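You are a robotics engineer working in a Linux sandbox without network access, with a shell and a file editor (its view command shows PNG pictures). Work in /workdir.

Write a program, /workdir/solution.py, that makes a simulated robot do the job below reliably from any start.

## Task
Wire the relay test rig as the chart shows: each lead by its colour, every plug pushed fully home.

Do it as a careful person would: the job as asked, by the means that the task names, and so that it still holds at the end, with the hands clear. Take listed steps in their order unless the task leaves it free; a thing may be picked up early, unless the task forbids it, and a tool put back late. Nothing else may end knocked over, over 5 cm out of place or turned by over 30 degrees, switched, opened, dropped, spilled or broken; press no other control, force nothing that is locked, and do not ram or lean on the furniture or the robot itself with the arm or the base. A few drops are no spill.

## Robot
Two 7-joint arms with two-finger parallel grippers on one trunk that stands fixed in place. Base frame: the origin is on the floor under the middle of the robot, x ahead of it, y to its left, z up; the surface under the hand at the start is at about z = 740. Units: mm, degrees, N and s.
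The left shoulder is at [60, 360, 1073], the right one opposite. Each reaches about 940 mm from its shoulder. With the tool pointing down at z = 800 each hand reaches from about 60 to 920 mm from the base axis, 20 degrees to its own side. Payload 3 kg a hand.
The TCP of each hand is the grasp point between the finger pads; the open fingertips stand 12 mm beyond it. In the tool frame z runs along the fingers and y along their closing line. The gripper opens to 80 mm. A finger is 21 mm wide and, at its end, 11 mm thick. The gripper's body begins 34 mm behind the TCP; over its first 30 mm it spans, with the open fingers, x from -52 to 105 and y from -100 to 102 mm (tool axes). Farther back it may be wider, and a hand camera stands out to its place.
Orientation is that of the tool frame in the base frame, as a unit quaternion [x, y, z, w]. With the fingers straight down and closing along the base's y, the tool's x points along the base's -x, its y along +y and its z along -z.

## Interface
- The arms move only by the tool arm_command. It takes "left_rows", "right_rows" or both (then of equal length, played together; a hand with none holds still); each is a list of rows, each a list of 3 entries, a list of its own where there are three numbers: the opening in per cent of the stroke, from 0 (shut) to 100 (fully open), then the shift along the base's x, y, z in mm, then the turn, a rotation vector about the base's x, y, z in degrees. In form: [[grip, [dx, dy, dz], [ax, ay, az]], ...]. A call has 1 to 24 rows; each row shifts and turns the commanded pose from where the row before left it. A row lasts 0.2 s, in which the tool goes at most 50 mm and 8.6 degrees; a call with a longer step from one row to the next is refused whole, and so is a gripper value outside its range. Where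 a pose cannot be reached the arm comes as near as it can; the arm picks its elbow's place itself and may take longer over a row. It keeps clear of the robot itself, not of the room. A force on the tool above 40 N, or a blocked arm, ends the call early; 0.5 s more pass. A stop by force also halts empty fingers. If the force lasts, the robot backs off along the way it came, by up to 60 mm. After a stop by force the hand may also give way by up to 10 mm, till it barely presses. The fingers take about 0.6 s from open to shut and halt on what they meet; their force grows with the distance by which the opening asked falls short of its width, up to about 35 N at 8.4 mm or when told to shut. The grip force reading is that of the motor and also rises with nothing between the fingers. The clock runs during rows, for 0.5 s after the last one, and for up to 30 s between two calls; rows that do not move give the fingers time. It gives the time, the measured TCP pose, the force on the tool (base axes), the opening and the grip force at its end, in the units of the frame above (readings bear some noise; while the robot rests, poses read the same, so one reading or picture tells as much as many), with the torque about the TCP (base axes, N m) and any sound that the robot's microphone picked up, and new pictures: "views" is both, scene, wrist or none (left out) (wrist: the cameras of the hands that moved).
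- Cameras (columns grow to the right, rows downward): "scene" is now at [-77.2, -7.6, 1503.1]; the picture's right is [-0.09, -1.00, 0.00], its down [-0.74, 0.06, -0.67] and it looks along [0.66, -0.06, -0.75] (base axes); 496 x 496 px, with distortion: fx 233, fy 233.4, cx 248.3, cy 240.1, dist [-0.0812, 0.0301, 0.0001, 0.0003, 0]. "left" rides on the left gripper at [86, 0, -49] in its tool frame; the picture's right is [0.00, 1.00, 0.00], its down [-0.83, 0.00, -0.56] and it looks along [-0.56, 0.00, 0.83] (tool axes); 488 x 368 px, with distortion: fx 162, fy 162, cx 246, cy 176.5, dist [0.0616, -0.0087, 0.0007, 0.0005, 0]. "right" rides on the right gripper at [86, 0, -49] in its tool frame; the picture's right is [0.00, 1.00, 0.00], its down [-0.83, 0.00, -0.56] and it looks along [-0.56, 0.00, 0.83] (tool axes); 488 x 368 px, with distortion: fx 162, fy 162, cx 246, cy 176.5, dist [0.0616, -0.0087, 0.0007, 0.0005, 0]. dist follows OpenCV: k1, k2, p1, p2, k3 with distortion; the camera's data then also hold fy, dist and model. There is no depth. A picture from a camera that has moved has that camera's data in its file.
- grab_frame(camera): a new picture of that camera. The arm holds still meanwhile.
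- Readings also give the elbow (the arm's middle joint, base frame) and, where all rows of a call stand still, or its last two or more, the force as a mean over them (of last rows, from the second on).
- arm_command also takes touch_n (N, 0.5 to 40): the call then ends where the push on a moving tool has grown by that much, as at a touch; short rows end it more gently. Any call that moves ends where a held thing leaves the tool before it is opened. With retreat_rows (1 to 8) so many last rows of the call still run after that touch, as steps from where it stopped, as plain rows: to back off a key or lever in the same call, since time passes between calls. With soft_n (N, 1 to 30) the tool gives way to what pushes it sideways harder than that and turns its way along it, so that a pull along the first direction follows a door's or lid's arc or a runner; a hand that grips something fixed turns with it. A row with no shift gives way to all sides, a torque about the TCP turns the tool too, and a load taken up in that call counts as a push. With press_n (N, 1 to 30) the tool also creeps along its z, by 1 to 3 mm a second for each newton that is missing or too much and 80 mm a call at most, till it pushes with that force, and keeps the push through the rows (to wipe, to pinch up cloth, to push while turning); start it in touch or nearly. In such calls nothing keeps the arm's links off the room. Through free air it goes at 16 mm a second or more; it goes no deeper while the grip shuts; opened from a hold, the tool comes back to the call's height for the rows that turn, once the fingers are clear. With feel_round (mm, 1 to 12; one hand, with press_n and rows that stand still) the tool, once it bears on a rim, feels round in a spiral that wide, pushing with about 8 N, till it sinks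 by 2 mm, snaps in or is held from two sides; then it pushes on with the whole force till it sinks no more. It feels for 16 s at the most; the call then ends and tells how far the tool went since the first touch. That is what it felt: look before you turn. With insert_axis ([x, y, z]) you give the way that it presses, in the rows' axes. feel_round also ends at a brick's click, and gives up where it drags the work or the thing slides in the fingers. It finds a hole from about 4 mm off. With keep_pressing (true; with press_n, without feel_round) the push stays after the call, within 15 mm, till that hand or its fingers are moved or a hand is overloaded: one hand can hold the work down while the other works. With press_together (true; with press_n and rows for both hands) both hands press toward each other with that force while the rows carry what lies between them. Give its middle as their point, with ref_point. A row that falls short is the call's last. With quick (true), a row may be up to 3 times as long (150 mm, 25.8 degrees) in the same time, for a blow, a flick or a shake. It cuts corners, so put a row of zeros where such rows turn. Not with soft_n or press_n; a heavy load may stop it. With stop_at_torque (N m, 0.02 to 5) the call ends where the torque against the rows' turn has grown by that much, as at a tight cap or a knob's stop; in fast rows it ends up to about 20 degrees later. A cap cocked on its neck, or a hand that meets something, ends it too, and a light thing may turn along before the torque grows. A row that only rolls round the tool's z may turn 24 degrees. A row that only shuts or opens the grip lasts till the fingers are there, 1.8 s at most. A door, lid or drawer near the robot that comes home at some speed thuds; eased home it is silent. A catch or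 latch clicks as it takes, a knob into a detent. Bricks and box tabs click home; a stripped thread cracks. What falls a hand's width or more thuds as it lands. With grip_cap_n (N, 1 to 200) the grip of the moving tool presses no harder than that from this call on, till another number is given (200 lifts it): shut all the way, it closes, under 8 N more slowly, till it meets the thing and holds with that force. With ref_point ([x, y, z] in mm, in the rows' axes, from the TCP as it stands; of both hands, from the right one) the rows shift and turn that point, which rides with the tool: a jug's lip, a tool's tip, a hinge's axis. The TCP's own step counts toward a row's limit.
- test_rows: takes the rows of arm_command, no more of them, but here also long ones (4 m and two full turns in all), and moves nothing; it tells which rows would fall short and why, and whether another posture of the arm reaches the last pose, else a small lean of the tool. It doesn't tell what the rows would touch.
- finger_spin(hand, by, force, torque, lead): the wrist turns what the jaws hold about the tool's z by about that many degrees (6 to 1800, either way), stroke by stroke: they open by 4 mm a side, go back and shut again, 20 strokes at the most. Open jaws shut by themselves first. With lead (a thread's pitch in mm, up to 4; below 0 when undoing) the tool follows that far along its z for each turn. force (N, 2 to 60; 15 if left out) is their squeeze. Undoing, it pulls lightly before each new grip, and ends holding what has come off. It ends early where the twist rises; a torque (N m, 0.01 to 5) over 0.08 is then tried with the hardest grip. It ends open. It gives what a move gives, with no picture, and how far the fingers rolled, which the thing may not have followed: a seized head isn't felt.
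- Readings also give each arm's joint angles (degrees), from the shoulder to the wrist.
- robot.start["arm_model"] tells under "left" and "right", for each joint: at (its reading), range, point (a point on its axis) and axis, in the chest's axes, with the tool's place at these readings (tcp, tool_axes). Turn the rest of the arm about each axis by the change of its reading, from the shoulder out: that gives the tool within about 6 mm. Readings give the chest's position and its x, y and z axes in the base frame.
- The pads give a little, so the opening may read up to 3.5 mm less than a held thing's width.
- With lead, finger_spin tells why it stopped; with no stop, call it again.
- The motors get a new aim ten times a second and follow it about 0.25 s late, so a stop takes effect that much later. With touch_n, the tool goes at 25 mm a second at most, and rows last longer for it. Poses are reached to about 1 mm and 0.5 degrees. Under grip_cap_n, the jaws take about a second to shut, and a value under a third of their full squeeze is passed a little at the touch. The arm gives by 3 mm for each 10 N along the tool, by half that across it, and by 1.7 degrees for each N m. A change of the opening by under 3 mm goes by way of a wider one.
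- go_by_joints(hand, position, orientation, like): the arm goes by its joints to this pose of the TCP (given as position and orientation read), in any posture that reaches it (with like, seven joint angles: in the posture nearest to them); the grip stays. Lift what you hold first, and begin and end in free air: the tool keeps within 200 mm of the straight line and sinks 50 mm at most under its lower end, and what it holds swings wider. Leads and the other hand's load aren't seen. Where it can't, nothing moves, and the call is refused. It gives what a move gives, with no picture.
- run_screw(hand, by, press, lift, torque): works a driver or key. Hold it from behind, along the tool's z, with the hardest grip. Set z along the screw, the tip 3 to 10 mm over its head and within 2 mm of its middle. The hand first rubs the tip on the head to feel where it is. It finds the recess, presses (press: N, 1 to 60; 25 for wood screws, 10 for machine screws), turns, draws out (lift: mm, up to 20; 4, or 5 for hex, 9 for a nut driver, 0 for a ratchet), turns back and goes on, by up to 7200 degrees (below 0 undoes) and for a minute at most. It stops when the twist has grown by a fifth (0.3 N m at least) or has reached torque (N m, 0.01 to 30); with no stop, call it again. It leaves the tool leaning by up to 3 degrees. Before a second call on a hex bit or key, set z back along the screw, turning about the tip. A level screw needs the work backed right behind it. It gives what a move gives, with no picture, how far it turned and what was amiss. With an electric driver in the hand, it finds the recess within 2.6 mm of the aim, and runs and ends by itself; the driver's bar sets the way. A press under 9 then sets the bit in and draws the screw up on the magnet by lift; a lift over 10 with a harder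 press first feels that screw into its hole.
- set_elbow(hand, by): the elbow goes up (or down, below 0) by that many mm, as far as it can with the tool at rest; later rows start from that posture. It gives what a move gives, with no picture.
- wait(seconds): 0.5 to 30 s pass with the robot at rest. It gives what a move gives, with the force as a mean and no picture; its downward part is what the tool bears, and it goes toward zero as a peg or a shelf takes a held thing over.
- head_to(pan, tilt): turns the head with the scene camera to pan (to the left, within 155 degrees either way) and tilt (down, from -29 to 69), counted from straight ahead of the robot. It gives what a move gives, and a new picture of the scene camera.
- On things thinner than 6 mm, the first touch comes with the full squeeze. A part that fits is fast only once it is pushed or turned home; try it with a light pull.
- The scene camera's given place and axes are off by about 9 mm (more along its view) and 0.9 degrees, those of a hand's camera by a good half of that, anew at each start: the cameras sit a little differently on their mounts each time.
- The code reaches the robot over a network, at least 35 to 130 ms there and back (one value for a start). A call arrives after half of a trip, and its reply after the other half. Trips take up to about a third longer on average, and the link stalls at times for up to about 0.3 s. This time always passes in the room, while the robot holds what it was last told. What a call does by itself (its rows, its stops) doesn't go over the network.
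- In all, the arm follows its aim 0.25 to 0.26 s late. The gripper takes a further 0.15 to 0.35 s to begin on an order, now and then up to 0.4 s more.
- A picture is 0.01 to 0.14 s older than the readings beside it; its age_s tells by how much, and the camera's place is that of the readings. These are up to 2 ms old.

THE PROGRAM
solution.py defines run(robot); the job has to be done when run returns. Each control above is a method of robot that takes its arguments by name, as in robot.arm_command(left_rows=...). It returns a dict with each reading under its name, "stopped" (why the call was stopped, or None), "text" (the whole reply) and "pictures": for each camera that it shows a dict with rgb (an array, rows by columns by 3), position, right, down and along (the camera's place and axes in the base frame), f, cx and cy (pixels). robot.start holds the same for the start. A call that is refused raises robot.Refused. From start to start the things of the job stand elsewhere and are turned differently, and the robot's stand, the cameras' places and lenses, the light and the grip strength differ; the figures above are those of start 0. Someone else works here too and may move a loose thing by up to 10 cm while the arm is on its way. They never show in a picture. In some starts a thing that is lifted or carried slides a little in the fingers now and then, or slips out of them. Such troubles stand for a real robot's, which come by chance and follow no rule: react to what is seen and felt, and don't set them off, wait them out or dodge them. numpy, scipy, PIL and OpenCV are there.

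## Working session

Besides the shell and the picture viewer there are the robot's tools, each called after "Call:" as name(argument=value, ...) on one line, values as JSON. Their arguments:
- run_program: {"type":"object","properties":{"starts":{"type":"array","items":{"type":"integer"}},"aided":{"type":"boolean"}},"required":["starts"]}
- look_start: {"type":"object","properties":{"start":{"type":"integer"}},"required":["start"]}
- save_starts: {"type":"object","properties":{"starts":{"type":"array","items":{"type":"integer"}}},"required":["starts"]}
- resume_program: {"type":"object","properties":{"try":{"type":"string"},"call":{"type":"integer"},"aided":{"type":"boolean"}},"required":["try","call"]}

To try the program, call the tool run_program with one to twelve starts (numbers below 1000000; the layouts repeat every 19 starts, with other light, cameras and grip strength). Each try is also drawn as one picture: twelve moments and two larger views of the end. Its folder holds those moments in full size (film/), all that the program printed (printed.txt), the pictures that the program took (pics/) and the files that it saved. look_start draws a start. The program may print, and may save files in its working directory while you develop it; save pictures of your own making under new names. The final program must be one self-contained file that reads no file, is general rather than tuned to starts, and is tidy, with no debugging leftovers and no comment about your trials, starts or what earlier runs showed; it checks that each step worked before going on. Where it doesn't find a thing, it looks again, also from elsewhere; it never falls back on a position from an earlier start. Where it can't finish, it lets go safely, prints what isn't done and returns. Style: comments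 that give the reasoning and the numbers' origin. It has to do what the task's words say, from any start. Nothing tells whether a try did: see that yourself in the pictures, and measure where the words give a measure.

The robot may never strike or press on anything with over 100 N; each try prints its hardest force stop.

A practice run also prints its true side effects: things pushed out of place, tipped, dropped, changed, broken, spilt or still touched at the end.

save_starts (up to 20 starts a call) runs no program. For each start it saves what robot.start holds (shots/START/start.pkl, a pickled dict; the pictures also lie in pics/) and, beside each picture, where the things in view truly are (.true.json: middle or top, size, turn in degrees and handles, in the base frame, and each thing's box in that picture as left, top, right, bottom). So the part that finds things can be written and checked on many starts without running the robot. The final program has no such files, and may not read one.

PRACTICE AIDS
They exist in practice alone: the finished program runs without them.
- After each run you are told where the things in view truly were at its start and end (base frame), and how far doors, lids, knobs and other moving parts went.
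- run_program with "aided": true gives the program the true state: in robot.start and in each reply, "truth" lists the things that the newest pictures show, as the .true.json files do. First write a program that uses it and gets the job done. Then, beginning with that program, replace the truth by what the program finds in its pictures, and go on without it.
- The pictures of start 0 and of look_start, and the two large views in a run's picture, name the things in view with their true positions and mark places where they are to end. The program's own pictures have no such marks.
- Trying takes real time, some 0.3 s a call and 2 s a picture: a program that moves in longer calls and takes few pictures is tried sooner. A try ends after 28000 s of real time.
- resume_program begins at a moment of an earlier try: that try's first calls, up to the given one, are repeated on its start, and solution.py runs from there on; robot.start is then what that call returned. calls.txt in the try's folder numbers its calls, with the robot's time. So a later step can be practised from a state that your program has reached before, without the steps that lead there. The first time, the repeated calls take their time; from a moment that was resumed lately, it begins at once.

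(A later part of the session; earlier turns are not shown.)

```bash
cd /workdir && wc -l src/* && cat src/a_base.py src/e_arm.py
```

```text
  144 src/a_base.py
  162 src/b_rig.py
   38 src/c_chart.py
  226 src/d_leads.py
  174 src/e_arm.py
   50 src/f_hand.py
  606 src/g_job.py
 1400 total
from collections import namedtuple

import cv2
import numpy as np
from scipy.ndimage import map_coordinates
from scipy.optimize import least_squares
from scipy.sparse import coo_matrix
from scipy.sparse.csgraph import dijkstra
from scipy.spatial import cKDTree
from scipy.spatial.transform import Rotation

# ---------------------------------------------------------------------------
# Sizes of the equipment (mm), measured on it with the hand cameras.
# ---------------------------------------------------------------------------
TABLE = 740.0
SOCKET_Z = TABLE + 52.0      # all sockets sit in one row at this height
DISC = 10.5                  # radius of the coloured disc round a socket's hole
# Per instrument: width, depth, height, socket pitch, and its terminals from
# left to right with their disc colours. The chart lists them in this order.
INSTRUMENTS = {
    'supply': (150, 190, 125, 45.0, (('EARTH', 'green'), ('MINUS', 'black'), ('PLUS', 'red'))),
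    'jig': (250, 160, 100, 40.0, (('EARTH', 'green'), ('A1', 'grey'), ('A2', 'grey'),
                                  ('NC', 'grey'), ('COM', 'grey'), ('NO', 'grey'))),
    'meter': (160, 190, 125, 45.0, (('GUARD', 'grey'), ('LO', 'grey'), ('HI', 'grey'))),
}
# A plug, from the shoulder where the pin leaves its six-sided body.
PIN, BODY, BOOT, PLUG_RADIUS = 18.0, 34.0, 8.0, 6.0
CABLE = 410.0
COLOURS = ('green', 'black', 'red', 'yellow', 'blue')
UP = np.array([0.0, 0.0, 1.0])


def along(heading):
    """Level unit vector(s) of a heading in degrees, counted from x toward y."""
    h = np.radians(heading)
    return np.stack([np.cos(h), np.sin(h), np.zeros_like(h, dtype=float)], -1)


def wrap(angle):
    return (angle + 180.0) % 360.0 - 180.0


def at_height(point, z):
    return np.array([point[0], point[1], z], float)


def rolled_up(heading, roll):
    """The vertical after a roll about the heading; above 0 it lifts the left side."""
    return UP * np.cos(np.radians(roll)) - along(heading + 90) * np.sin(np.radians(roll))


def tool_axes(heading, lean, roll):
    """Fingers tipped by lean from straight down toward the heading, with the
    camera on that side, so that it looks down on what they hold."""
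    a, up, t = along(heading), rolled_up(heading, roll), np.radians(lean)
    x, z = a * np.cos(t) + up * np.sin(t), a * np.sin(t) - up * np.cos(t)
    return np.stack([x, np.cross(z, x), z], 1)


# ---------------------------------------------------------------------------
# Pictures
# ---------------------------------------------------------------------------
class View:
    """A picture with its camera. mount is the camera's error on its bracket
    (shift in mm and turn in degrees, camera axes); it is shared between the
    views of one camera, so all of them profit when it is refined."""

    def __init__(self, reply, camera, mount):
        pic = reply['pictures'][camera]
        self.camera, self.mount = camera, mount
        self.rgb = np.asarray(pic['rgb'], np.float32)
        self.given = np.array(pic['position'], float), np.array([pic['right'], pic['down'], pic['along']], float)
        self.focal = np.array([pic['f'], pic.get('fy', pic['f'])], float)
        self.centre = np.array([pic['cx'], pic['cy']], float)
        self.dist = np.array(pic.get('dist', [0.0] * 5), float)
        self.free = np.ones(self.rgb.shape[:2], np.uint8)
        if camera != 'scene':
            self.tcp = np.array(reply[camera + '_position'], float)
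            self.axes = Rotation.from_quat(reply[camera + '_orientation']).as_matrix()
            self.opening = reply[camera + '_grip_width']
            self.mask_fingers()

    def pose(self, mount=None):
        m = self.mount if mount is None else mount
        place, axes = self.given
        return place + m[:3] @ axes, Rotation.from_rotvec(m[3:], degrees=True).as_matrix().T @ axes

    def project(self, points, mount=None):
        """Pixels of points; far outside the picture for those out of view."""
        place, axes = self.pose(mount)
        c = (np.asarray(points, float) - place) @ axes.T
        depth = np.maximum(c[..., 2], 1e-3)
        x, y = c[..., 0] / depth, c[..., 1] / depth
        r2 = np.minimum(x * x + y * y, 5.0)     # the lens model folds back farther out
        k1, k2, p1, p2, k3 = self.dist
        gain = 1 + r2 * (k1 + r2 * (k2 + r2 * k3))
        x, y = np.clip(x, -3, 3), np.clip(y, -3, 3)
        u = x * gain + 2 * p1 * x * y + p2 * (r2 + 2 * x * x)
        v = y * gain + p1 * (r2 + 2 * y * y) + 2 * p2 * x * y
        uv = np.stack([u, v], -1) * self.focal + self.centre
        uv[c[..., 2] < 1.0] = -1000.0
        return uv

    def sample(self, points):
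        """Colours at points, and whether each is in view and not behind a finger."""
        uv = self.project(points).astype(np.float32)
        shape = uv.shape[:-1]
        uv = uv.reshape(-1, 2)
        count = len(uv)
        uv = np.pad(uv, ((0, -count % 512), (0, 0))).reshape(-1, 512, 2)
        rgb = cv2.remap(self.rgb, uv, None, cv2.INTER_CUBIC, borderMode=cv2.BORDER_REPLICATE)
        seen = cv2.remap(self.free, uv, None, cv2.INTER_NEAREST)
        return (np.maximum(rgb.reshape(-1, 3)[:count], 1.0).reshape(*shape, 3),
                seen.ravel()[:count].reshape(shape) > 0)

    def mask_fingers(self):
        """Blank the fingers: outlines (half width, from and to beyond the
        opening, z) of tip and shank in the tool frame, with a rim to spare."""
        sections = ((11, -1, 12, 13), (12, -1, 15, -9), (13, 9, 27, -24), (15, 12, 38, -38))
        self.free[:] = 1
        for side in (-1, 1):
            for pair in zip(sections, sections[1:]):
                corners = [[sx * w, side * (self.opening / 2 + y), z]
                           for w, y0, y1, z in pair for y in (y0, y1) for sx in (-1, 1)]
                uv = self.project(self.tcp + np.array(corners) @ self.axes.T)
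                cv2.fillConvexPoly(self.free, cv2.convexHull(uv.round().astype(np.int32)), 0)
        self.free[-36:] = 0      # the gripper's body shows along the lower edge
        self.free = cv2.erode(self.free, np.ones((5, 5), np.uint8), borderValue=0)


def colour_shares(ratio):
    """Per lead colour, how much of each pixel it covers (0 to 1). ratio is the
    picture divided by its pale background, which takes out cast and shade."""
    top = ratio.max(-1)
    chroma = top - ratio.min(-1)
    r, g, b = np.moveaxis(ratio, -1, 0)
    hue = np.degrees(np.arctan2(np.sqrt(3) * (g - b), 2 * r - g - b))
    coloured = np.clip((chroma - 0.05) / 0.08, 0, 1)
    # Per colour: its hue, how far that strays, and the saturation of a pixel half covered by it.
    shares = {colour: coloured * (np.abs(wrap(hue - middle)) < width) * np.clip(0.5 + (chroma / top - half) / 0.26, 0, 1)
              for colour, middle, width, half in (('red', -3, 25, 0.35), ('yellow', 47, 25, 0.40),
                                                  ('green', 130, 42, 0.24), ('blue', 222, 35, 0.32))}
    shares['black'] = np.clip((0.70 - top) / 0.22, 0, 1) * np.clip(1 - 1.5 * coloured * (chroma / top - 0.15) / 0.25, 0, 1)
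    return shares

# ---------------------------------------------------------------------------
# The arms
# ---------------------------------------------------------------------------
LEAN = 44.0             # below 38 the camera meets the lids, above 54 the palm the table
HIGH = TABLE + 150.0    # with the TCP here the whole hand passes over the instruments
Pose = namedtuple('Pose', 'point heading lean roll', defaults=(LEAN, 0.0))
# Joint angles with the elbow swung outward by about 55 degrees. With it straight
# up, joint 5 reaches its end when the fingers point at the panels.
ELBOW_OUT = [-85.0, 57.0, 90.0, 143.0, -105.0, 80.0, -60.0]


def lifted(pose, z):
    return pose._replace(point=at_height(pose.point, z))


class Arm:
    """One arm. It keeps the commanded pose itself, since rows count from that
    and the measured one lags it by a millimetre or two."""

    def __init__(self, robot, side):
        self.robot, self.side = robot, side
        self.sign = 1 if side == 'left' else -1
        self.mount = np.zeros(6)
        self.reply, self.heard = robot.start, ''
        self.opening = self.read('grip_width')
        self.aim = Pose(None, 180.0 * self.sign, 0.0)
        self.resync()
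        self.home = Pose(np.array([540.0, 560.0 * self.sign, TABLE + 340]), 60.0 * self.sign)

    def read(self, name):
        return np.array(self.reply[f'{self.side}_{name}'], float)

    def resync(self):
        """After a stop, the commanded pose is where the tool is."""
        self.axes = Rotation.from_quat(self.read('orientation')).as_matrix()
        x, y, z = self.axes.T
        heading = np.degrees(np.arctan2(y[0], -y[1]))
        self.aim = Pose(self.read('position'), self.aim.heading + wrap(heading - self.aim.heading),
                        np.degrees(np.arctan2(x[2], -z[2])), -np.degrees(np.arcsin(y[2])))

    def _rows(self, poses, mm, degrees):
        rows, last, point, axes = [], self.aim, self.aim.point, self.axes
        for pose in poses:
            turn = np.linalg.norm(np.subtract(pose[1:], last[1:]))
            count = int(np.ceil(max(np.linalg.norm(pose.point - last.point) / mm, turn / degrees, 1)))
            for t in np.arange(1, count + 1) / count:
                p, *angles = (a + t * (b - a) for a, b in zip(last, pose))
                new = tool_axes(*angles)
                twist = Rotation.from_matrix(new @ axes.T).as_rotvec(degrees=True)
                parts = int(np.ceil(max(np.linalg.norm(twist), 1) / (1.07 * degrees)))
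                rows += [self._row((p - point) / parts, twist / parts)] * parts
                point, axes = p, new
            last = pose
        return rows

    def _row(self, shift=np.zeros(3), twist=np.zeros(3)):
        return [float(np.clip(self.opening / 0.8, 0, 100)), shift.tolist(), twist.tolist()]

    def _command(self, rows, **options):
        """Runs rows; False if they were cut short."""
        self.reply = self.robot.arm_command(**{self.side + '_rows': rows}, **options)
        self.heard += self.reply.get('heard', '')
        whole = not self.reply['stopped'] and 'out of reach' not in self.reply['text']
        if not whole:
            self.resync()
        return whole

    def test(self, *poses):
        """What test_rows says against this way; empty if it is in reach."""
        rows = self._rows(poses, 1000.0, 90.0)
        text = self.robot.test_rows(**{self.side + '_rows': rows})['text']
        return '' if 'every row' in text else text

    def move(self, *poses, mm=45.0, rest=0, **options):
        """Goes through the poses, then stands for rest rows. False if cut short."""
        rows = self._rows(poses, mm, 8.0) + [self._row()] * rest
        for n in range(0, len(rows), 24):
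            if not self._command(rows[n:n + 24], **options):
                return False
        if poses:
            self.aim = poses[-1]
            self.axes = tool_axes(*self.aim[1:])
        return True

    def settle(self, pose):
        """Takes out what the joints' friction leaves of the way to a pose."""
        for _ in range(3):
            miss = pose.point - self.read('position')
            if np.abs(miss).max() < 0.7 or not self.move(self.aim._replace(point=self.aim.point + miss), rest=1):
                break

    def press(self, way, force, rest, **options):
        """Pushes along a way with a force, for so many rows."""
        self.move(rest=rest, press_n=force, insert_axis=way.tolist(), **options)
        self.resync()

    def wiggle(self, way, force, pivot, degrees):
        """Pushes along a way while the hand nods once round a pivot, half as far sideways."""
        turn, side = np.linspace(0, 2 * np.pi, 11)[:, None], -self.axes[:, 1]
        ring = degrees * (np.cos(turn) * side + 0.5 * np.sin(turn) * np.cross(way, side))
        twists = np.diff(np.pad(ring, ((1, 2), (0, 0))), axis=0)
        self._command([self._row(twist=twist) for twist in twists], press_n=force, insert_axis=way.tolist(),
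                      ref_point=(pivot - self.read('position')).tolist())
        self.resync()

    def set_grip(self, opening):
        self.opening = opening
        return self.move(rest=2)

    def strain(self, points, headings):
        """0 well within reach of the leaning hand, rising toward the limits,
        infinite beyond them. It is only for choosing: test_rows has the last word."""
        t = np.radians(LEAN)
        wrist = points - 230 * (along(headings) * np.sin(t) - UP * np.cos(t)) - (60, 360 * self.sign, 1073)
        stretch = (np.linalg.norm(wrist, axis=-1) - 745) / 55           # the arm is straight at 810
        turn = self.sign * wrap(headings - np.degrees(np.arctan2(wrist[..., 1], wrist[..., 0])))
        folded = np.clip((320 - np.linalg.norm(wrist[..., :2], axis=-1)) / 80, 0, None) * (np.abs(turn) < 55)
        # Turned inward, the hand folds under the forearm, which then comes down on the table.
        twisted = np.clip((-25 - turn) / 20, 0, 3) + np.clip((turn - 140) / 30, 0, 2)
        across = np.clip((-self.sign * points[..., 1] - 50) / 200, 0, None)
        return np.where(stretch > 1, np.inf, np.maximum(stretch, 0) + folded + twisted + across)

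    def look(self):
        """A picture from the hand, which must be at rest."""
        self.move(rest=1, views='wrist')
        return View(self.reply, self.side, self.mount)

    def jump(self, pose):
        """Goes by the joints, into the posture with the elbow out."""
        axes = tool_axes(*pose[1:])
        try:
            self.reply = self.robot.go_by_joints(
                hand=self.side, position=pose.point.tolist(),
                orientation=Rotation.from_matrix(axes).as_quat().tolist(), like=ELBOW_OUT)
        except self.robot.Refused:
            return False
        self.aim, self.axes = pose, axes
        if self.reply['stopped']:
            self.resync()
        return not self.reply['stopped']

    def follow(self, *poses, **options):
        """Moves only if the whole way is in reach."""
        return not self.test(*poses) and self.move(*poses, **options)

    def travel(self, pose, rest=1):
        """Takes the empty hand over the instruments to a pose; False if there is no way.

        Long rows let the elbow drift inward, so long ways go by the joints. On
        those the tool may sink by 50 mm and swing, hence the extra height."""
        start, end = lifted(self.aim, max(self.aim.point[2], HIGH)), lifted(pose, max(pose.point[2], HIGH))
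        near = np.linalg.norm(pose.point - self.aim.point) < 260 and self.read('joint angles')[1] > 35
        if near and self.follow(start, end, pose, rest=rest):
            return True
        if 'no clear posture' in self.test(pose):
            return False
        if self.aim.point[2] < HIGH + 70 and not self.follow(lifted(self.aim, HIGH + 80)):
            self.move(start)
        # Close to the shoulder the arm can only get there with the fingers turned outward.
        for outward in (0, 35, 70):
            above = lifted(pose, max(pose.point[2], HIGH + 80))._replace(heading=pose.heading + outward * self.sign)
            if self.jump(above) and (np.allclose(above.point, pose.point) and not outward
                                     or self.follow(end, pose, rest=rest)):
                return True
        return self.follow(lifted(self.aim, max(self.aim.point[2], HIGH)), end, pose, rest=rest)

    def park(self):
        """Out to its own side, clear of the other arm and of the head's view."""
        if np.linalg.norm(self.aim.point - self.home.point) > 10:
            if abs(self.aim.heading) > 130:
                self.follow(lifted(self.aim, max(self.aim.point[2], HIGH)), self.home._replace(heading=100.0 * self.sign))
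            if not self.travel(self.home) or self.read('joint angles')[1] < 35:
                self.jump(self.home)
```

```bash
cd /workdir && cat src/f_hand.py
```

```text
# ---------------------------------------------------------------------------
# Room for the hand
# ---------------------------------------------------------------------------
def hand_parts(opening):
    """The hand as boxes in the tool frame: x from, to, half width, z from, to."""
    return np.array([(-11, 11, opening / 2 + 12, -12, 12),      # fingertips
                     (-12, 12, opening / 2 + 22, -19, -12),     # shanks
                     (-13, 13, opening / 2 + 29, -26, -19), (-13, 13, opening / 2 + 35, -34, -26),
                     (-32, 32, 104, -130, -34),                 # palm
                     (-52, 0, 18, -90, -45),                    # plug on the palm's back
                     (0, 86, 18, -80, -34), (0, 97, 18, -80, -46), (0, 106, 18, -80, -59),   # camera
                     (-70, 70, 70, -320, -130)], float)         # wrist


def obstacles(boxes, more=()):
    """Points on the instruments' fronts and sides and on the plugs in them, and in
    more sockets. A plug counts as reaching down to the table, as the hand comes from above."""
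    points = []
    for box in boxes:
        half = box.width / 2
        outline = np.concatenate([patch([0], np.linspace(-half, half, int(half / 3))),
                                  patch(np.arange(6, box.depth, 12), (-half, half))])
        walls = [(placed(outline, box.pose, box.heading), box.height)]
        for k, socket in enumerate(box.sockets()):
            if k in box.filled or (box, k) in more:
                outline = patch(-np.linspace(6, BODY + BOOT + 6, 7), (-7, 7))
                walls.append((placed(outline, socket, box.heading), SOCKET_Z - TABLE + 7))
        for xy, height in walls:
            points += [np.c_[xy, np.full(len(xy), TABLE + z)] for z in np.arange(height, 5, -5.0)]
    return np.concatenate(points)


def headroom(pose, opening):
    """Height of the hand's lowest corner over the table."""
    x0, x1, half, z0, z1 = hand_parts(opening).T
    x, y, z = tool_axes(*pose[1:])[2]
    return pose.point[2] - TABLE + (np.minimum(x0 * x, x1 * x) - half * abs(y) + np.minimum(z0 * z, z1 * z)).min()


def clearance(points, pose, opening):
    """Least distance (mm, below 0 inside) from the hand at a pose to the points."""
    local = (points - pose.point) @ tool_axes(*pose[1:])
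    local = local[(np.abs(local[:, :2]) < 140).all(1) & (local[:, 2] < 45) & (local[:, 2] > -350)]
    if not len(local):
        return 30.0
    x, y, z = local.T[:, :, None]
    x0, x1, half, z0, z1 = hand_parts(opening).T
    out = np.stack([np.maximum(x0 - x, x - x1), np.abs(y) - half, np.maximum(z0 - z, z - z1)])
    return min((np.sqrt((np.maximum(out, 0) ** 2).sum(0)) + np.minimum(out.max(0), 0)).min(), 30.0)
```

```bash
cd /workdir && sed -n 1,310p src/g_job.py
```

```text
# ---------------------------------------------------------------------------
# Grips
# ---------------------------------------------------------------------------
GRIP_Z = TABLE + 16.7       # TCP height at which the leaning fingertips just miss the table
DROP = GRIP_Z - TABLE - PLUG_RADIUS - 0.5      # so far under the TCP a held plug's axis runs
CARRY_Z = TABLE + 95.0      # the fingers pass over the plugs that are in their sockets
STAND_OFF = 105.0           # from this far before its panel the camera sees a socket well
SHOULDER = 29.0             # from the TCP to the shoulder, with the pads at the body's rear end
# Ways to hold a plug: its heading less the hand's, then the opening, where on the
# body the TCP goes, and the widths that tell of a good hold. Only the first one
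# can plug in. The palm is 200 mm wide, so a plug that lies along a panel is taken
# from corner to corner instead, pin and lead passing beside the fingertips, and is
# laid down again where there is room.
HOLDS = {0: (22.0, BODY / 2 - SHOULDER, (11.3, 15.0)), 180: (22.0, 0.0, (10.5, 18.0)),
         **{turn: (54.0, -2.0, (24.0, 42.0)) for turn in (70, -70, 110, -110)}}
# Lean and roll of the hand at a socket, the plainest first. Where the next instrument
# stands forward, leaning keeps the palm back and rolling lifts its end over that lid.
STANCES = [(LEAN, 0.0), (50.0, 0.0)] + [(50.0, side * roll) for roll in (10, 15, 20, 25, 30) for side in (1, -1)]
# A lead that hangs from the hand ends 462 mm under the TCP and 58 mm behind it.
HANG_Z, HANG_BACK = TABLE + 490.0, 58.0
LAID = 470.0                # from the TCP to where the lower pin lands, so that the lead ends up taut
Socket = namedtuple('Socket', 'box number')
Stance = namedtuple('Stance', 'lean roll room')
# errand is 'fetch' (lay the plug where it can be taken in line), 'stow' (lay the
# lead beside the instruments) or 'plug'.
Grip = namedtuple('Grip', 'plug arm turn pose socket errand cost')


def grip_pose(middle, heading, turn, lean=LEAN):
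    return Pose(at_height(middle + HOLDS[turn][1] * along(heading), GRIP_Z), heading - turn, lean)


def socket_pose(socket, distance, rise, lean=LEAN, roll=0.0):
    """The hand facing a socket, its TCP so far before the panel and over the socket's axis."""
    heading = socket.box.heading
    point = socket.box.sockets()[socket.number] - distance * along(heading) + rise * rolled_up(heading, roll)
    return Pose(point, heading, lean, roll)


def paying_out(top, end):
    """Poses from where a lead hangs free down to end: first till its lower plug
    touches, then about round that plug, so that the lead neither drags nor piles up."""
    poses = []
    for across, down in ((0, 0), (0, 0.07), (0.1, 0.18), (0.55, 0.42), (0.85, 0.72), (1, 1)):
        point = top.point + (end.point - top.point) * (across, across, down)
        poses.append(Pose(point, top.heading + across * (end.heading - top.heading), end.lean))
    return poses


def stance_at(socket, walls, lean=None, shoulder=SHOULDER):
    """The plainest stance that leaves 5 mm of room with the plug home, else the roomiest."""
    tried = []
    for angles in STANCES if lean is None else [(lean, roll) for _, roll in STANCES]:
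        pose = socket_pose(socket, shoulder, DROP, *angles)
        tried.append(Stance(*angles, min(clearance(walls, pose, 20.0), headroom(pose, 20.0))))
        if tried[-1].room >= 5:
            break
    return max(tried, key=lambda stance: stance.room)


def clutter(bench, colour, middles, headings, turn):
    """How badly other leads are in the way of a hold: about 1 for a lead under a fingertip."""
    opening, offset, _ = HOLDS[turn]
    others = bench.others(colour)
    headings = np.asarray(headings, float)
    tcp = middles + offset * along(headings)
    finger = patch(np.linspace(-9, 9, 7), np.linspace(7, opening / 2 + 13, 8))
    body = patch(np.linspace(-24, 30, 19), (-8, 0, 8))
    under = [bench.read(others, placed(finger * (1, side), tcp, headings - turn)).mean(-1) for side in (1, -1)]
    return 6 * (under[0] + under[1]) + 8 * bench.read(others, placed(body, middles, headings)).mean(-1)


def held_shoulder(view, colour, drop):
    """How far the shoulder of a plug held in line stands before the TCP; None if
    no plug shows there. drop is its depth under the TCP."""
    heading = np.degrees(np.arctan2(view.axes[0, 1], -view.axes[1, 1]))
    ahead = np.arange(14, 46, 0.5)
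    filled = plug_profile(view, colour, view.tcp - drop * UP, heading, ahead)[:, 13:28].mean(1) > 0.7
    if not filled[4:10].all() or filled.all():
        return None
    return ahead[4 + np.argmin(filled[4:])]


def standing_out(view, socket, colour):
    """By how many mm a plug in a socket is short of home, from where its body
    narrows to the lead (6 mm wide in the picture); None if there is no such plug."""
    away = np.arange(20, 58, 0.5)
    share = plug_profile(view, colour, socket.box.sockets()[socket.number], socket.box.heading + 180, away)
    width = cv2.morphologyEx(0.5 * share.sum(1), cv2.MORPH_CLOSE, np.ones((15, 1), np.uint8)).ravel()
    body = np.median(width[:16])
    return away[np.argmin(width > (body + 6) / 2)] - BODY if body > 9.5 else None


# ---------------------------------------------------------------------------
# The job
# ---------------------------------------------------------------------------
class Job:
    def __init__(self, robot):
        self.robot = robot
        self.arms = [Arm(robot, side) for side in ('left', 'right')]
        self.boxes, self.wiring, self.bench = [], None, None
        self.stowed = {}        # colour: how far to the side that lead was laid
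        self.due = []           # the leads that may be plugged in now
        self.setbacks = []      # grips that came to nothing
        self.active = None

    def use(self, arm):
        """The arms share the space before the panels, so they take turns."""
        for other in self.arms:
            if other is not arm:
                other.park()
        self.active = arm

    def look_from(self, arm, *poses):
        """A picture from the first of the poses that the arm gets to, or None."""
        self.use(arm)
        for pose in poses:
            if arm.travel(pose):
                return arm.look()
        return None

    # -- Finding things ------------------------------------------------------
    def find_jig(self):
        front = rough_jig(View(self.robot.start, 'scene', np.zeros(6)))
        for arm in self.arms:
            arm.park()
        for pan, tilt in ((0, 48), (0, 38), (20, 48), (-20, 48)):
            if front is None:
                front = rough_jig(View(self.robot.head_to(pan=pan, tilt=tilt), 'scene', np.zeros(6)))
        return front

    def find_instruments(self, front, back):
        """Sights the sockets with both hands from three sides each, which also
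        tells how the cameras sit. back moves the lookouts away from the panels."""
        views = []
        for arm in reversed(self.arms):
            for dx, dy, heading in ((-130, 260, 75), (-160, 130, 80), (-160, -10, 60), (-130, 20, -20)):
                point = at_height(front + (dx - back, dy * arm.sign), HIGH + 10 + abs(back))
                views.append(self.look_from(arm, Pose(point, heading * arm.sign)))
        views = [view for view in views if view]
        boxes = []
        # The supply stands about 240 mm to the left of the jig, the meter as far to its right.
        for name, dy in (('jig', 0), ('supply', 240), ('meter', -240)):
            near = boxes[0].pose[:2] + (0, dy) if boxes else front
            pose, evidence = find_row(views, name, near, np.array([80.0, 70.0]) + abs(back), np.arange(-35, 36, 2.5), slack=2)
            say(name, pose, evidence)
            if np.sort(evidence)[1] < 0.5:
                return False
            boxes.append(Instrument(name, pose))
        for _ in range(2):
            sightings = [s for view in views for box in boxes for s in sight_sockets(view, box)]
            if {s[1] for s in sightings} != set(boxes):
                return False
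            misses = adjust(sightings, boxes, {arm.side: arm.mount for arm in self.arms})
        say('survey', len(misses), 'median %.2f max %.2f' % (np.median(misses), misses.max()), [b.pose for b in boxes], [a.mount for a in self.arms])
        if np.percentile(misses, 80) > 1.0:      # something was moved meanwhile
            return False
        self.boxes, self.bench = boxes, Bench(boxes)
        for view in views:
            view.mask_fingers()
        self.bench.update(views)
        return True

    def read_wiring(self):
        jig = self.boxes[0]
        for arm, dx, dy, z in ((0, -20, 30, 340), (0, -70, 60, 320), (1, -20, -30, 340), (1, -90, -60, 360)):
            view = self.look_from(self.arms[arm], Pose(at_height(jig.pose[:2] + (dx, dy), TABLE + z), 0.0, 80.0))
            chart = view and read_chart(view, jig)
            if chart:
                named = {box.name: box for box in self.boxes}
                self.wiring = {colour: [Socket(named[name], k) for name, k in ends] for colour, ends in chart.items()}
                say(chart)
                return True
        return False

    def overview(self, arm, spots, z=HIGH + 40):
        """Looks down from spots: ahead of the panels' middle and toward the arm's side.
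        At this small lean the fingers hide nothing nearer than the bench's edge."""
        views = []
        for dx, dy in spots:
            point = at_height(self.bench.middle + (dx, dy * arm.sign), z)
            views.append(self.look_from(arm, *(Pose(point, heading * arm.sign, 20.0) for heading in (30, 60, 90))))
        self.bench.update([view for view in views if view])

    def resight(self, view, socket):
        """Brings an instrument's pose up to date; False if this socket didn't show."""
        sightings = sight_sockets(view, socket.box)
        if socket.number not in [s[2] for s in sightings]:
            return False
        before = socket.box.pose.copy()
        misses = adjust(sightings, [socket.box], {})
        say('  resight', socket.box.name, len(sightings), socket.box.pose - before, misses)
        return True

    # -- Choosing ------------------------------------------------------------
    def empty(self, *colours):
        return [socket for colour in colours or COLOURS for socket in self.wiring[colour]
                if socket.number not in socket.box.filled]

    def side(self, colour):
        """1 for a lead that belongs left of the jig's middle, else -1."""
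        middle = np.mean([socket.box.sockets()[socket.number][1] for socket in self.wiring[colour]])
        return 1 if middle > self.boxes[0].pose[1] else -1

    def in_front(self):
        """The leads that still lie loose before the panels."""
        return [c for c in COLOURS if self.bench.loose(c) == 2 and c not in self.stowed]

    def must_wait(self, colour):
        """Whether this lead's plugs would be in the way of the rolled hand at another empty socket."""
        own = self.empty(colour)
        now, then = obstacles(self.boxes), obstacles(self.boxes, own)
        return any(stance_at(other, then).room < min(stance_at(other, now).room - 0.5, 3.0)
                   for other in self.empty() if other not in own)

    def grip(self, plug, arm, turn, walls):
        """This hold on a plug with what speaks against it, or None if it can't be done."""
        # The end nearer the middle goes first; the other plug then lies outside the finished leads.
        socket = min(self.empty(plug.colour), key=lambda s: s.box is not self.boxes[0])
        errand, lean = 'stow', LEAN
        if turn or arm.sign != self.side(plug.colour):
            errand = 'fetch'
        elif plug.colour in self.due:
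            errand, lean = 'plug', stance_at(socket, walls).lean
        pose = grip_pose(plug.middle, plug.heading, turn, lean)
        pose = pose._replace(heading=wrap(pose.heading - 20 * arm.sign) + 20 * arm.sign)
        strain = float(arm.strain(pose.point, pose.heading))
        room = clearance(walls, pose, HOLDS[turn][0])
        if strain == np.inf or room < 3:
            return None
        cost = strain + float(clutter(self.bench, plug.colour, plug.middle, plug.heading, turn)) + max(10 - room, 0) / 10
        cost += 0.1 * (arm is not self.active) + 0.5 * (arm.sign != self.side(plug.colour))
        cost += 1.2 * (errand == 'fetch') + 0.3 * (turn % 180 != 0)
        for old in self.setbacks:
            if old.plug.colour == plug.colour and np.linalg.norm(old.plug.middle - plug.middle) < 20:
                cost += 1.5 if (old.arm, old.turn) == (arm, turn) else 0.5
        return Grip(plug, arm, turn, pose, socket, errand, cost)

    def choose(self):
        """The next grip. The leads lie across each other, and a finished one would cover
        the rest. So they are first lifted off, the uppermost first, and stowed at the
        sides; then they are wired one by one, and one that is begun is finished."""
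        walls, covered, front = obstacles(self.boxes), self.bench.covered(), self.in_front()
        waiting = [c for c in COLOURS if len(front) < 2 and self.bench.loose(c) == 2 and self.must_wait(c)]
        self.due = [c for c in COLOURS if c not in front or (front == [c] and c not in waiting)]
        ranked = []
        for colour, plugs in self.bench.plugs.items():
            rank = 0 if self.bench.loose(colour) < 2 else 10 + 4 * covered[colour]
            if colour in self.stowed:
                rank += 10 + 6 * (colour in waiting) + self.stowed[colour] / 100
            for plug in plugs:
                ranked += [(rank + grip.cost + 2 * (plug.fit < 0.92), grip) for arm in self.arms for turn in HOLDS
                           if (grip := self.grip(plug, arm, turn, walls))]
        say('  ranked', [(g.plug.colour[:3], round(g.plug.middle[1]), g.arm.side[0], g.turn, g.errand[0], round(g.cost, 1), round(float(r), 1)) for r, g in sorted(ranked, key=lambda r: r[0])[:8]], 'wait', waiting)
        return min(ranked, key=lambda r: r[0])[1] if ranked else None

    def route(self, start, end):
        """Poses from one spot to another with a plug in the hand: low, so that the
        lead stays on the table, but over the instruments where they are in the way."""
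        walls = obstacles(self.boxes)
        end = end._replace(heading=start.heading + wrap(end.heading - start.heading))
        a, b = lifted(start, CARRY_Z), lifted(end, CARRY_Z)
        between = (Pose(*(p + t * (q - p) for p, q in zip(a, b))) for t in np.linspace(0.05, 0.95, 19))
        need = min(12.0, clearance(walls, a, 40.0), clearance(walls, b, 40.0))
        if all(clearance(walls, pose, 40.0) >= need for pose in between):
            return [a, b, end]
        return [lifted(start, HIGH), lifted(end, HIGH), end]

    def hung_ways(self, grip, landing, end):
        """Ways that lift a loose lead clear of the others and lay it out from landing to end.
        Close to the shoulder the arm needs the fingers turned outward."""
        start = lifted(grip.pose, GRIP_Z + 30)
        top = at_height((min(start.point[0], self.bench.middle[0] - 100), start.point[1]), HANG_Z)
        rise = paying_out(start._replace(point=top), start)[-2::-1]
        for heading in grip.arm.sign * np.array([30.0, 60.0, 90.0]):
            yield rise + paying_out(Pose(at_height(landing + HANG_BACK * along(heading), HANG_Z), heading), end)

    def stow_way(self, grip):
        """The way to a free lane beside the instruments, as far back as the arm reaches, and that lane."""
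        arm, colour, walls = grip.arm, grip.plug.colour, obstacles(self.boxes)
        taken = [lane for c, lane in self.stowed.items() if self.side(c) == arm.sign]
        count = sum(self.side(c) == arm.sign for c in COLOURS)
        lane = max(np.linspace(560, 560 - 42 * count, count), key=lambda l: min([abs(l - t) for t in taken] + [50]))
        for outward in (0, 15, 30):
            ends = [Pose(at_height(self.bench.middle + (back, (lane + outward) * arm.sign), GRIP_Z + 25), 15.0 * arm.sign)
                    for back in range(350, 150, -10)]
            ends = [end for end in ends if arm.strain(lifted(end, GRIP_Z).point, end.heading) < 0.75]
            for end in ends[:5:2]:
                if clearance(walls, lifted(end, GRIP_Z), HOLDS[0][0]) < 15:
                    break
                landing = at_height((max(end.point[0] - LAID, self.bench.middle[0] - 205), end.point[1]), TABLE)
                for way in self.hung_ways(grip, landing, end):
                    if not arm.test(grip.pose, *way, lifted(end, GRIP_Z)):
                        say('  lane', lane, landing, end.point, way[6].heading)
                        return way, lane
        return None, None

    def plug_way(self, grip):
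        """The way to the socket. A loose lead is laid out on the way, from a free spot before the outer instrument."""
        arm, socket, lean, walls = grip.arm, grip.socket, grip.pose.lean, obstacles(self.boxes)
        end = socket_pose(socket, STAND_OFF, CARRY_Z - SOCKET_Z, lean)
        ways = [self.route(grip.pose, end)]
        if self.bench.loose(grip.plug.colour) == 2:
            offsets = patch(np.arange(-205, -170, 10), np.arange(280, 400, 10))
            spots = np.c_[offsets * (1, arm.sign) + (self.bench.middle[0], end.point[1]), np.full(len(offsets), TABLE)]
            cost = 30 * self.bench.read(cv2.GaussianBlur(self.bench.others(grip.plug.colour), (0, 0), 25), spots)
            cost += np.linalg.norm(offsets - (-195, 350), axis=1) / 200
            say('  landing', spots[cost.argmin()], offsets[cost.argmin()], cost.min())
            ways = self.hung_ways(grip, spots[cost.argmin()], end)
```

```bash
cd /workdir && sed -n 311,606p src/g_job.py
```

```text
        home = socket_pose(socket, SHOULDER - 4, DROP, lean, stance_at(socket, walls, lean).roll)
        return next((way for way in ways if not arm.test(grip.pose, *way, home)), None)

    def free_spot(self, grip):
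        """The way to a free spot from which the plug can be taken in line, even once the other sockets are full."""
        plug, bench = grip.plug, self.bench
        walls = obstacles(self.boxes, [socket for socket in self.empty() if socket != grip.socket])
        x, y, heading = (a.ravel() for a in np.meshgrid(np.arange(-210, -50, 11.0), np.arange(-500, 501, 12.5),
                                                        np.arange(-135, 136, 15.0)))
        spots = np.c_[x + bench.middle[0], y + bench.middle[1], np.full(len(x), GRIP_Z)]
        moved, turned = np.linalg.norm(spots - plug.middle, axis=1), wrap(heading - plug.heading)
        cost = (turned / 65) ** 2      # the stiff lead swings a plug back that is turned much
        cost += moved / 250 + np.abs(heading) / 300
        cost[moved + np.abs(turned) < 45] = np.inf
        cost += grip.arm.strain(spots, grip.pose.heading + turned)
        cost += 2 * self.arms[self.side(plug.colour) < 0].strain(spots, heading)
        for socket in self.wiring[plug.colour]:
            if socket.number in socket.box.filled:
                cost[np.linalg.norm(spots - socket_pose(socket, BODY + BOOT, 0.0).point, axis=1) > CABLE - 30] = np.inf
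        for old in self.setbacks:
            cost += 0.5 * (np.linalg.norm(spots - old.plug.middle, axis=1) < 30)
        keep = np.flatnonzero(cost < np.inf)
        for turn, weight in ((0, 3.0), (grip.turn, 1.0)):
            cost[keep] += weight * clutter(bench, plug.colour, spots[keep], heading[keep], turn)
        refused = []
        for n in keep[np.argsort(cost[keep])]:
            pose = grip_pose(spots[n], heading[n], grip.turn, grip.pose.lean)
            if (any(np.linalg.norm(spots[n] - spots[m]) + abs(heading[n] - heading[m]) < 40 for m in refused)
                    or any(clearance(walls, grip_pose(spots[n], heading[n] + swing, 0), HOLDS[0][0]) < 12
                           for swing in (0, -turned[n] / 3))
                    or clearance(walls, pose, HOLDS[grip.turn][0]) < 8):
                continue
            way = self.route(grip.pose, pose)
            if not grip.arm.test(grip.pose, *way):
                say('  spot', spots[n], heading[n], 'cost %.1f' % cost[n])
                return way
            refused.append(n)
            if len(refused) == 12:
                break
        return None

    # -- Handling ------------------------------------------------------------
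    def sight_plug(self, grip, radius):
        """The same grip on the plug as a new picture shows it; None if it is gone or worse off."""
        shown = [p for p in self.bench.update([grip.arm.look()], radius)
                 if p.colour == grip.plug.colour and np.linalg.norm(p.middle - grip.plug.middle) < 40
                 and abs(wrap(p.heading - grip.plug.heading)) < 40]
        new = self.grip(shown[0], grip.arm, grip.turn, obstacles(self.boxes)) if shown else None
        say('  sighted', [(p.middle, round(p.heading), round(p.fit, 2)) for p in shown], new and round(new.cost, 2))
        if not new or new.cost > grip.cost + 1:
            return None
        return new._replace(pose=new.pose._replace(heading=grip.pose.heading + wrap(new.pose.heading - grip.pose.heading)))

    def approach(self, grip):
        """Brings the open fingers just over a plug, looking twice on the way in case it was moved."""
        arm = grip.arm
        self.use(arm)
        arm.opening = HOLDS[grip.turn][0]
        hover = grip.pose._replace(point=at_height(grip.pose.point - 20 * along(grip.pose.heading), HIGH))
        grip = arm.travel(hover) and self.sight_plug(grip, 450.0)
        if not grip or arm.test(lifted(grip.pose, HIGH), grip.pose):
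            return None
        if not arm.move(lifted(grip.pose, HIGH), lifted(grip.pose, GRIP_Z + 35), mm=35, rest=1):
            return None
        return self.sight_plug(grip, 130.0)

    def take(self, grip):
        """Grips the plug and lifts it. Returns how far its axis runs under the TCP, or None."""
        arm, (opening, _, (narrow, wide)) = grip.arm, HOLDS[grip.turn]
        over = lifted(grip.pose, GRIP_Z + 14)
        if not arm.move(over, mm=12, rest=1):
            return None
        arm.settle(over)
        arm.move(arm.aim._replace(point=arm.aim.point - 14 * UP), mm=4, rest=1, touch_n=3.5)
        short = arm.read('position')[2] - GRIP_Z
        say('  down', arm.read('position') - grip.pose.point, arm.read('force'))
        if short > 6:      # on top of a plug
            return None
        arm.set_grip(0.0)
        say('  shut', arm.read('grip_width'), arm.read('finger_force'), arm.read('force'), arm.read('position') - grip.pose.point)
        if narrow < arm.read('grip_width') < wide:
            self.bench.forget(grip.plug.colour)
            self.stowed.pop(grip.plug.colour, None)
            if arm.move(lifted(arm.aim, GRIP_Z + 30), mm=12) and narrow < arm.read('grip_width') < wide:
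                return DROP + short
            self.set_down(arm, opening)
        else:
            arm.set_grip(opening)
        return None

    def set_down(self, arm, opening):
        """Lowers the hand till it or its load touches, and opens it."""
        if arm.read('grip_width') > 2:
            if arm.aim.point[2] > GRIP_Z + 25:
                arm.move(lifted(arm.aim, GRIP_Z + 25), mm=20)
            arm.move(lifted(arm.aim, GRIP_Z + 0.5), mm=5, touch_n=3.5)
        arm.set_grip(opening)

    def plug_in(self, grip, drop):
        """From before the socket: finds the hole and pushes the plug home. True once it is in."""
        arm, socket, colour, lean = grip.arm, grip.socket, grip.plug.colour, grip.pose.lean
        # The picture doesn't tell how the plug tips in the fingers, so a miss is tried again higher and lower.
        for rise in (drop, drop + 4.5, drop - 4.5):
            view = arm.look()
            shoulder = held_shoulder(view, colour, drop)
            say('  held', shoulder, arm.read('grip_width'), TRUTH(arm, colour))
            if not shoulder or not SHOULDER - 8 < shoulder < SHOULDER + 5 or not self.resight(view, socket):
                return False
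            stance, way = stance_at(socket, obstacles(self.boxes), lean, shoulder), along(socket.box.heading)
            say('  stance', stance)
            if stance.room < 0 and shoulder < SHOULDER - 2:      # it has slid, and the palm needs that length
                return False

            def pose(depth):
                return socket_pose(socket, shoulder + PIN - depth, rise, lean, stance.roll)

            def depth():
                return (arm.read('position') - pose(0).point) @ way

            arm.heard, found = '', False
            clear = socket_pose(socket, STAND_OFF - 10, rise + 20, lean, stance.roll)
            if arm.follow(clear, pose(-20), pose(-5), mm=18, rest=1):
                arm.settle(pose(-5))
                say('  before', arm.read('position') - pose(-5).point, arm.read('force'), TRUTH(arm, colour), socket.box.sockets()[socket.number])
                arm.move(arm.aim._replace(point=arm.aim.point + 10 * way), mm=1.5, touch_n=3.0)
                say('  touch %.1f' % depth(), arm.read('position') - pose(depth()).point)
                arm.press(way, 10.0, 5, feel_round=5.0)
                say('  felt %.1f' % depth(), arm.read('position') - pose(depth()).point, arm.heard)
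                found = depth() > 4
                if found and self.push_home(arm, socket, depth):
                    return True
                arm.move(arm.aim._replace(point=arm.aim.point - (depth() + 12) * way), mm=6)
            arm.move(clear, socket_pose(socket, STAND_OFF, CARRY_Z - SOCKET_Z, lean), mm=20, rest=1)
            if found:
                break
        return False

    def push_home(self, arm, socket, depth):
        """The spring pin takes about 8 N and the lightest instrument slides at 15, so a
        plug that binds is rocked in instead of pushed harder. It snaps as it gets home."""
        way = along(socket.box.heading)
        arm.press(way, 10.0, 8)
        for degrees in (2.0, 3.5, 5.0, 5.0, 5.0, 5.0, 5.0):
            say('  pushed %.1f' % depth(), arm.read('force'), arm.read('torque') * 10, arm.heard)
            if 'snap' in arm.heard:
                break
            arm.wiggle(way, 10.0, socket.box.sockets()[socket.number] + 4 * way, degrees)
        return 'snap' in arm.heard or depth() > PIN - 2

    def leave(self, arm, socket):
        """Lets go of a plug in its socket and draws the fingers off it, up and back."""
        arm.set_grip(20.0)
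        way = along(socket.box.heading)
        off = arm.aim._replace(point=arm.aim.point - 14 * way + 16 * rolled_up(arm.aim.heading, arm.aim.roll))
        arm.move(off, off._replace(point=at_height(off.point - 20 * way, HIGH - 25)), mm=14)

    def inspect(self, arm, socket):
        """Looks down on a socket and those beside it: {socket: mm short of home}.
        A plug that isn't there counts as loose again."""
        view = self.look_from(arm, socket_pose(socket, 70.0, HIGH - SOCKET_Z))
        short, box = {}, socket.box
        for k, colour in list(box.filled.items()) if view else ():
            if abs(k - socket.number) <= 1:
                out = standing_out(view, Socket(box, k), colour)
                say('  seat', colour, box.name, k, out)
                if out is None:
                    del box.filled[k]
                else:
                    short[Socket(box, k)] = out
        return short

    def reseat(self, arm, socket, short):
        """Takes hold of a plug that stands out of its socket and pushes it again."""
        stance = stance_at(socket, obstacles(self.boxes))
        over, pose = (socket_pose(socket, SHOULDER + short + back, DROP + up, stance.lean, stance.roll)
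                      for back, up in ((14, 25), (0, 0)))
        arm.opening, arm.heard = 20.0, ''
        if arm.follow(lifted(over, HIGH), over, mm=20) and arm.move(pose, mm=5, touch_n=5.0):
            arm.set_grip(0.0)
            self.push_home(arm, socket, lambda: PIN - short + (arm.read('position') - pose.point) @ along(pose.heading))
        self.leave(arm, socket)

    def check(self, arm, socket):
        """True if the plug is home, if need be after pushing it twice more."""
        for attempt in range(3):
            short = self.inspect(arm, socket).get(socket)
            if short is None or short < 2.5:
                return short is not None
            if attempt < 2:
                self.reseat(arm, socket, short)
        return False

    def handle(self, grip):
        """One errand with one plug. False if it came to nothing."""
        say('%.0f' % grip.arm.reply['time'], 'GRIP', grip.errand, grip.plug.colour, grip.plug.middle, round(grip.plug.heading), grip.arm.side, grip.turn, grip.socket.box.name, grip.socket.number)
        arm, opening = grip.arm, HOLDS[grip.turn][0]
        grip = self.approach(grip)
        if not grip:
            return False
        socket, colour, way, lane = grip.socket, grip.plug.colour, None, None
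        if grip.errand == 'stow':
            way, lane = self.stow_way(grip)
        elif grip.errand == 'plug':
            way = self.plug_way(grip)
        if not way:
            grip = grip._replace(errand='fetch')
            way = self.free_spot(grip)
        drop = way and self.take(grip)
        if not drop:
            return False
        carried = arm.move(*(way[:-1] if grip.errand == 'fetch' else way), mm=32, rest=1)
        say('  carried', carried, arm.read('joint angles'))
        if carried and lane:
            self.stowed[colour] = lane
        if carried and grip.errand == 'plug':
            if self.plug_in(grip, drop):
                socket.box.filled[socket.number] = colour
                self.leave(arm, socket)
                home = self.check(arm, socket)
                say('  IN', home, TRUTH(arm, colour))
                return home
            here = grip.plug._replace(middle=arm.aim.point, heading=arm.aim.heading)
            way = self.free_spot(grip._replace(plug=here, pose=arm.aim, errand='fetch'))
            if way:
                arm.move(*way[:-1], mm=32)
        self.set_down(arm, opening)
        return carried and grip.errand != 'plug'

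    def unseated(self):
        """Goes over all the plugs once more, since later leads may have pulled at them."""
        sockets = [Socket(box, k) for box in self.boxes for k in sorted(box.filled)]
        bad = []
        for socket in sorted(sockets, key=lambda s: s.box.sockets()[s.number][1]):
            arm = self.arms[0 if socket.box.sockets()[socket.number][1] > 0 else 1]
            if socket.number in socket.box.filled and not self.check(arm, socket):
                bad.append(socket)
        return [socket for socket in bad if socket.number in socket.box.filled]

    def wire(self):
        """Works till all sockets are full or no way is left; returns the plugs that aren't home."""
        searches = 0
        for _ in range(60):
            if not self.empty():
                unseated = self.unseated()
                if not self.empty():
                    return unseated
            grip = self.choose()
            lost = [c for c in COLOURS if self.bench.loose(c) and not self.bench.plugs[c]]
            if searches < 6 and (not grip or (lost and grip.errand == 'plug')):
                say('SEARCH', lost)
                dx, z = ((0, 40), (40, 10), (-40, 80))[searches % 3]
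                for arm in self.arms:
                    self.overview(arm, [(dx + x, y) for x, y in ((220, 480), (0, 480), (-185, 420), (-185, 180), (-185, -60))], HIGH + z)
                searches += 1
            elif grip:
                worked = self.handle(grip)
                if not worked:
                    say('  SETBACK')
                    self.setbacks.append(grip)
                self.look_after(grip, worked)
            else:
                break
        return self.unseated()

    def look_after(self, grip, worked):
        """Looks where the lead has gone, and at those that it may have moved."""
        arm, colour = grip.arm, grip.plug.colour
        if not self.bench.loose(colour):
            return
        if arm.move(lifted(arm.aim, max(arm.aim.point[2], HIGH)), mm=30, rest=1):
            self.bench.update([arm.look()])
        spots = [(-185, 300)]
        if colour in self.stowed or not worked:
            spots.insert(0, (0, 480))
        if self.in_front() or not worked:
            spots += [(-185, 50), (-185, -200)]
        self.overview(arm, spots)

    def run(self):
        """Does the job; returns what is left undone."""
        front = self.find_jig()
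        if front is None or not any(self.find_instruments(front, back) for back in (0, 30, -20)):
            return ['the instruments were not found']
        if not self.read_wiring():
            return ['the chart could not be read']
        unseated = self.wire()
        return [f'{colour} plug not home in {socket.box.name} {socket.box.terminals[socket.number][0]}'
                for colour in COLOURS for socket in self.wiring[colour] if socket in self.empty() + unseated]


def run(robot):
    job = Job(robot)
    undone = job.run()
    for arm in job.arms:
        arm.park()
    print('Not done: ' + '; '.join(undone) if undone else 'The rig is wired as the chart shows.')
```

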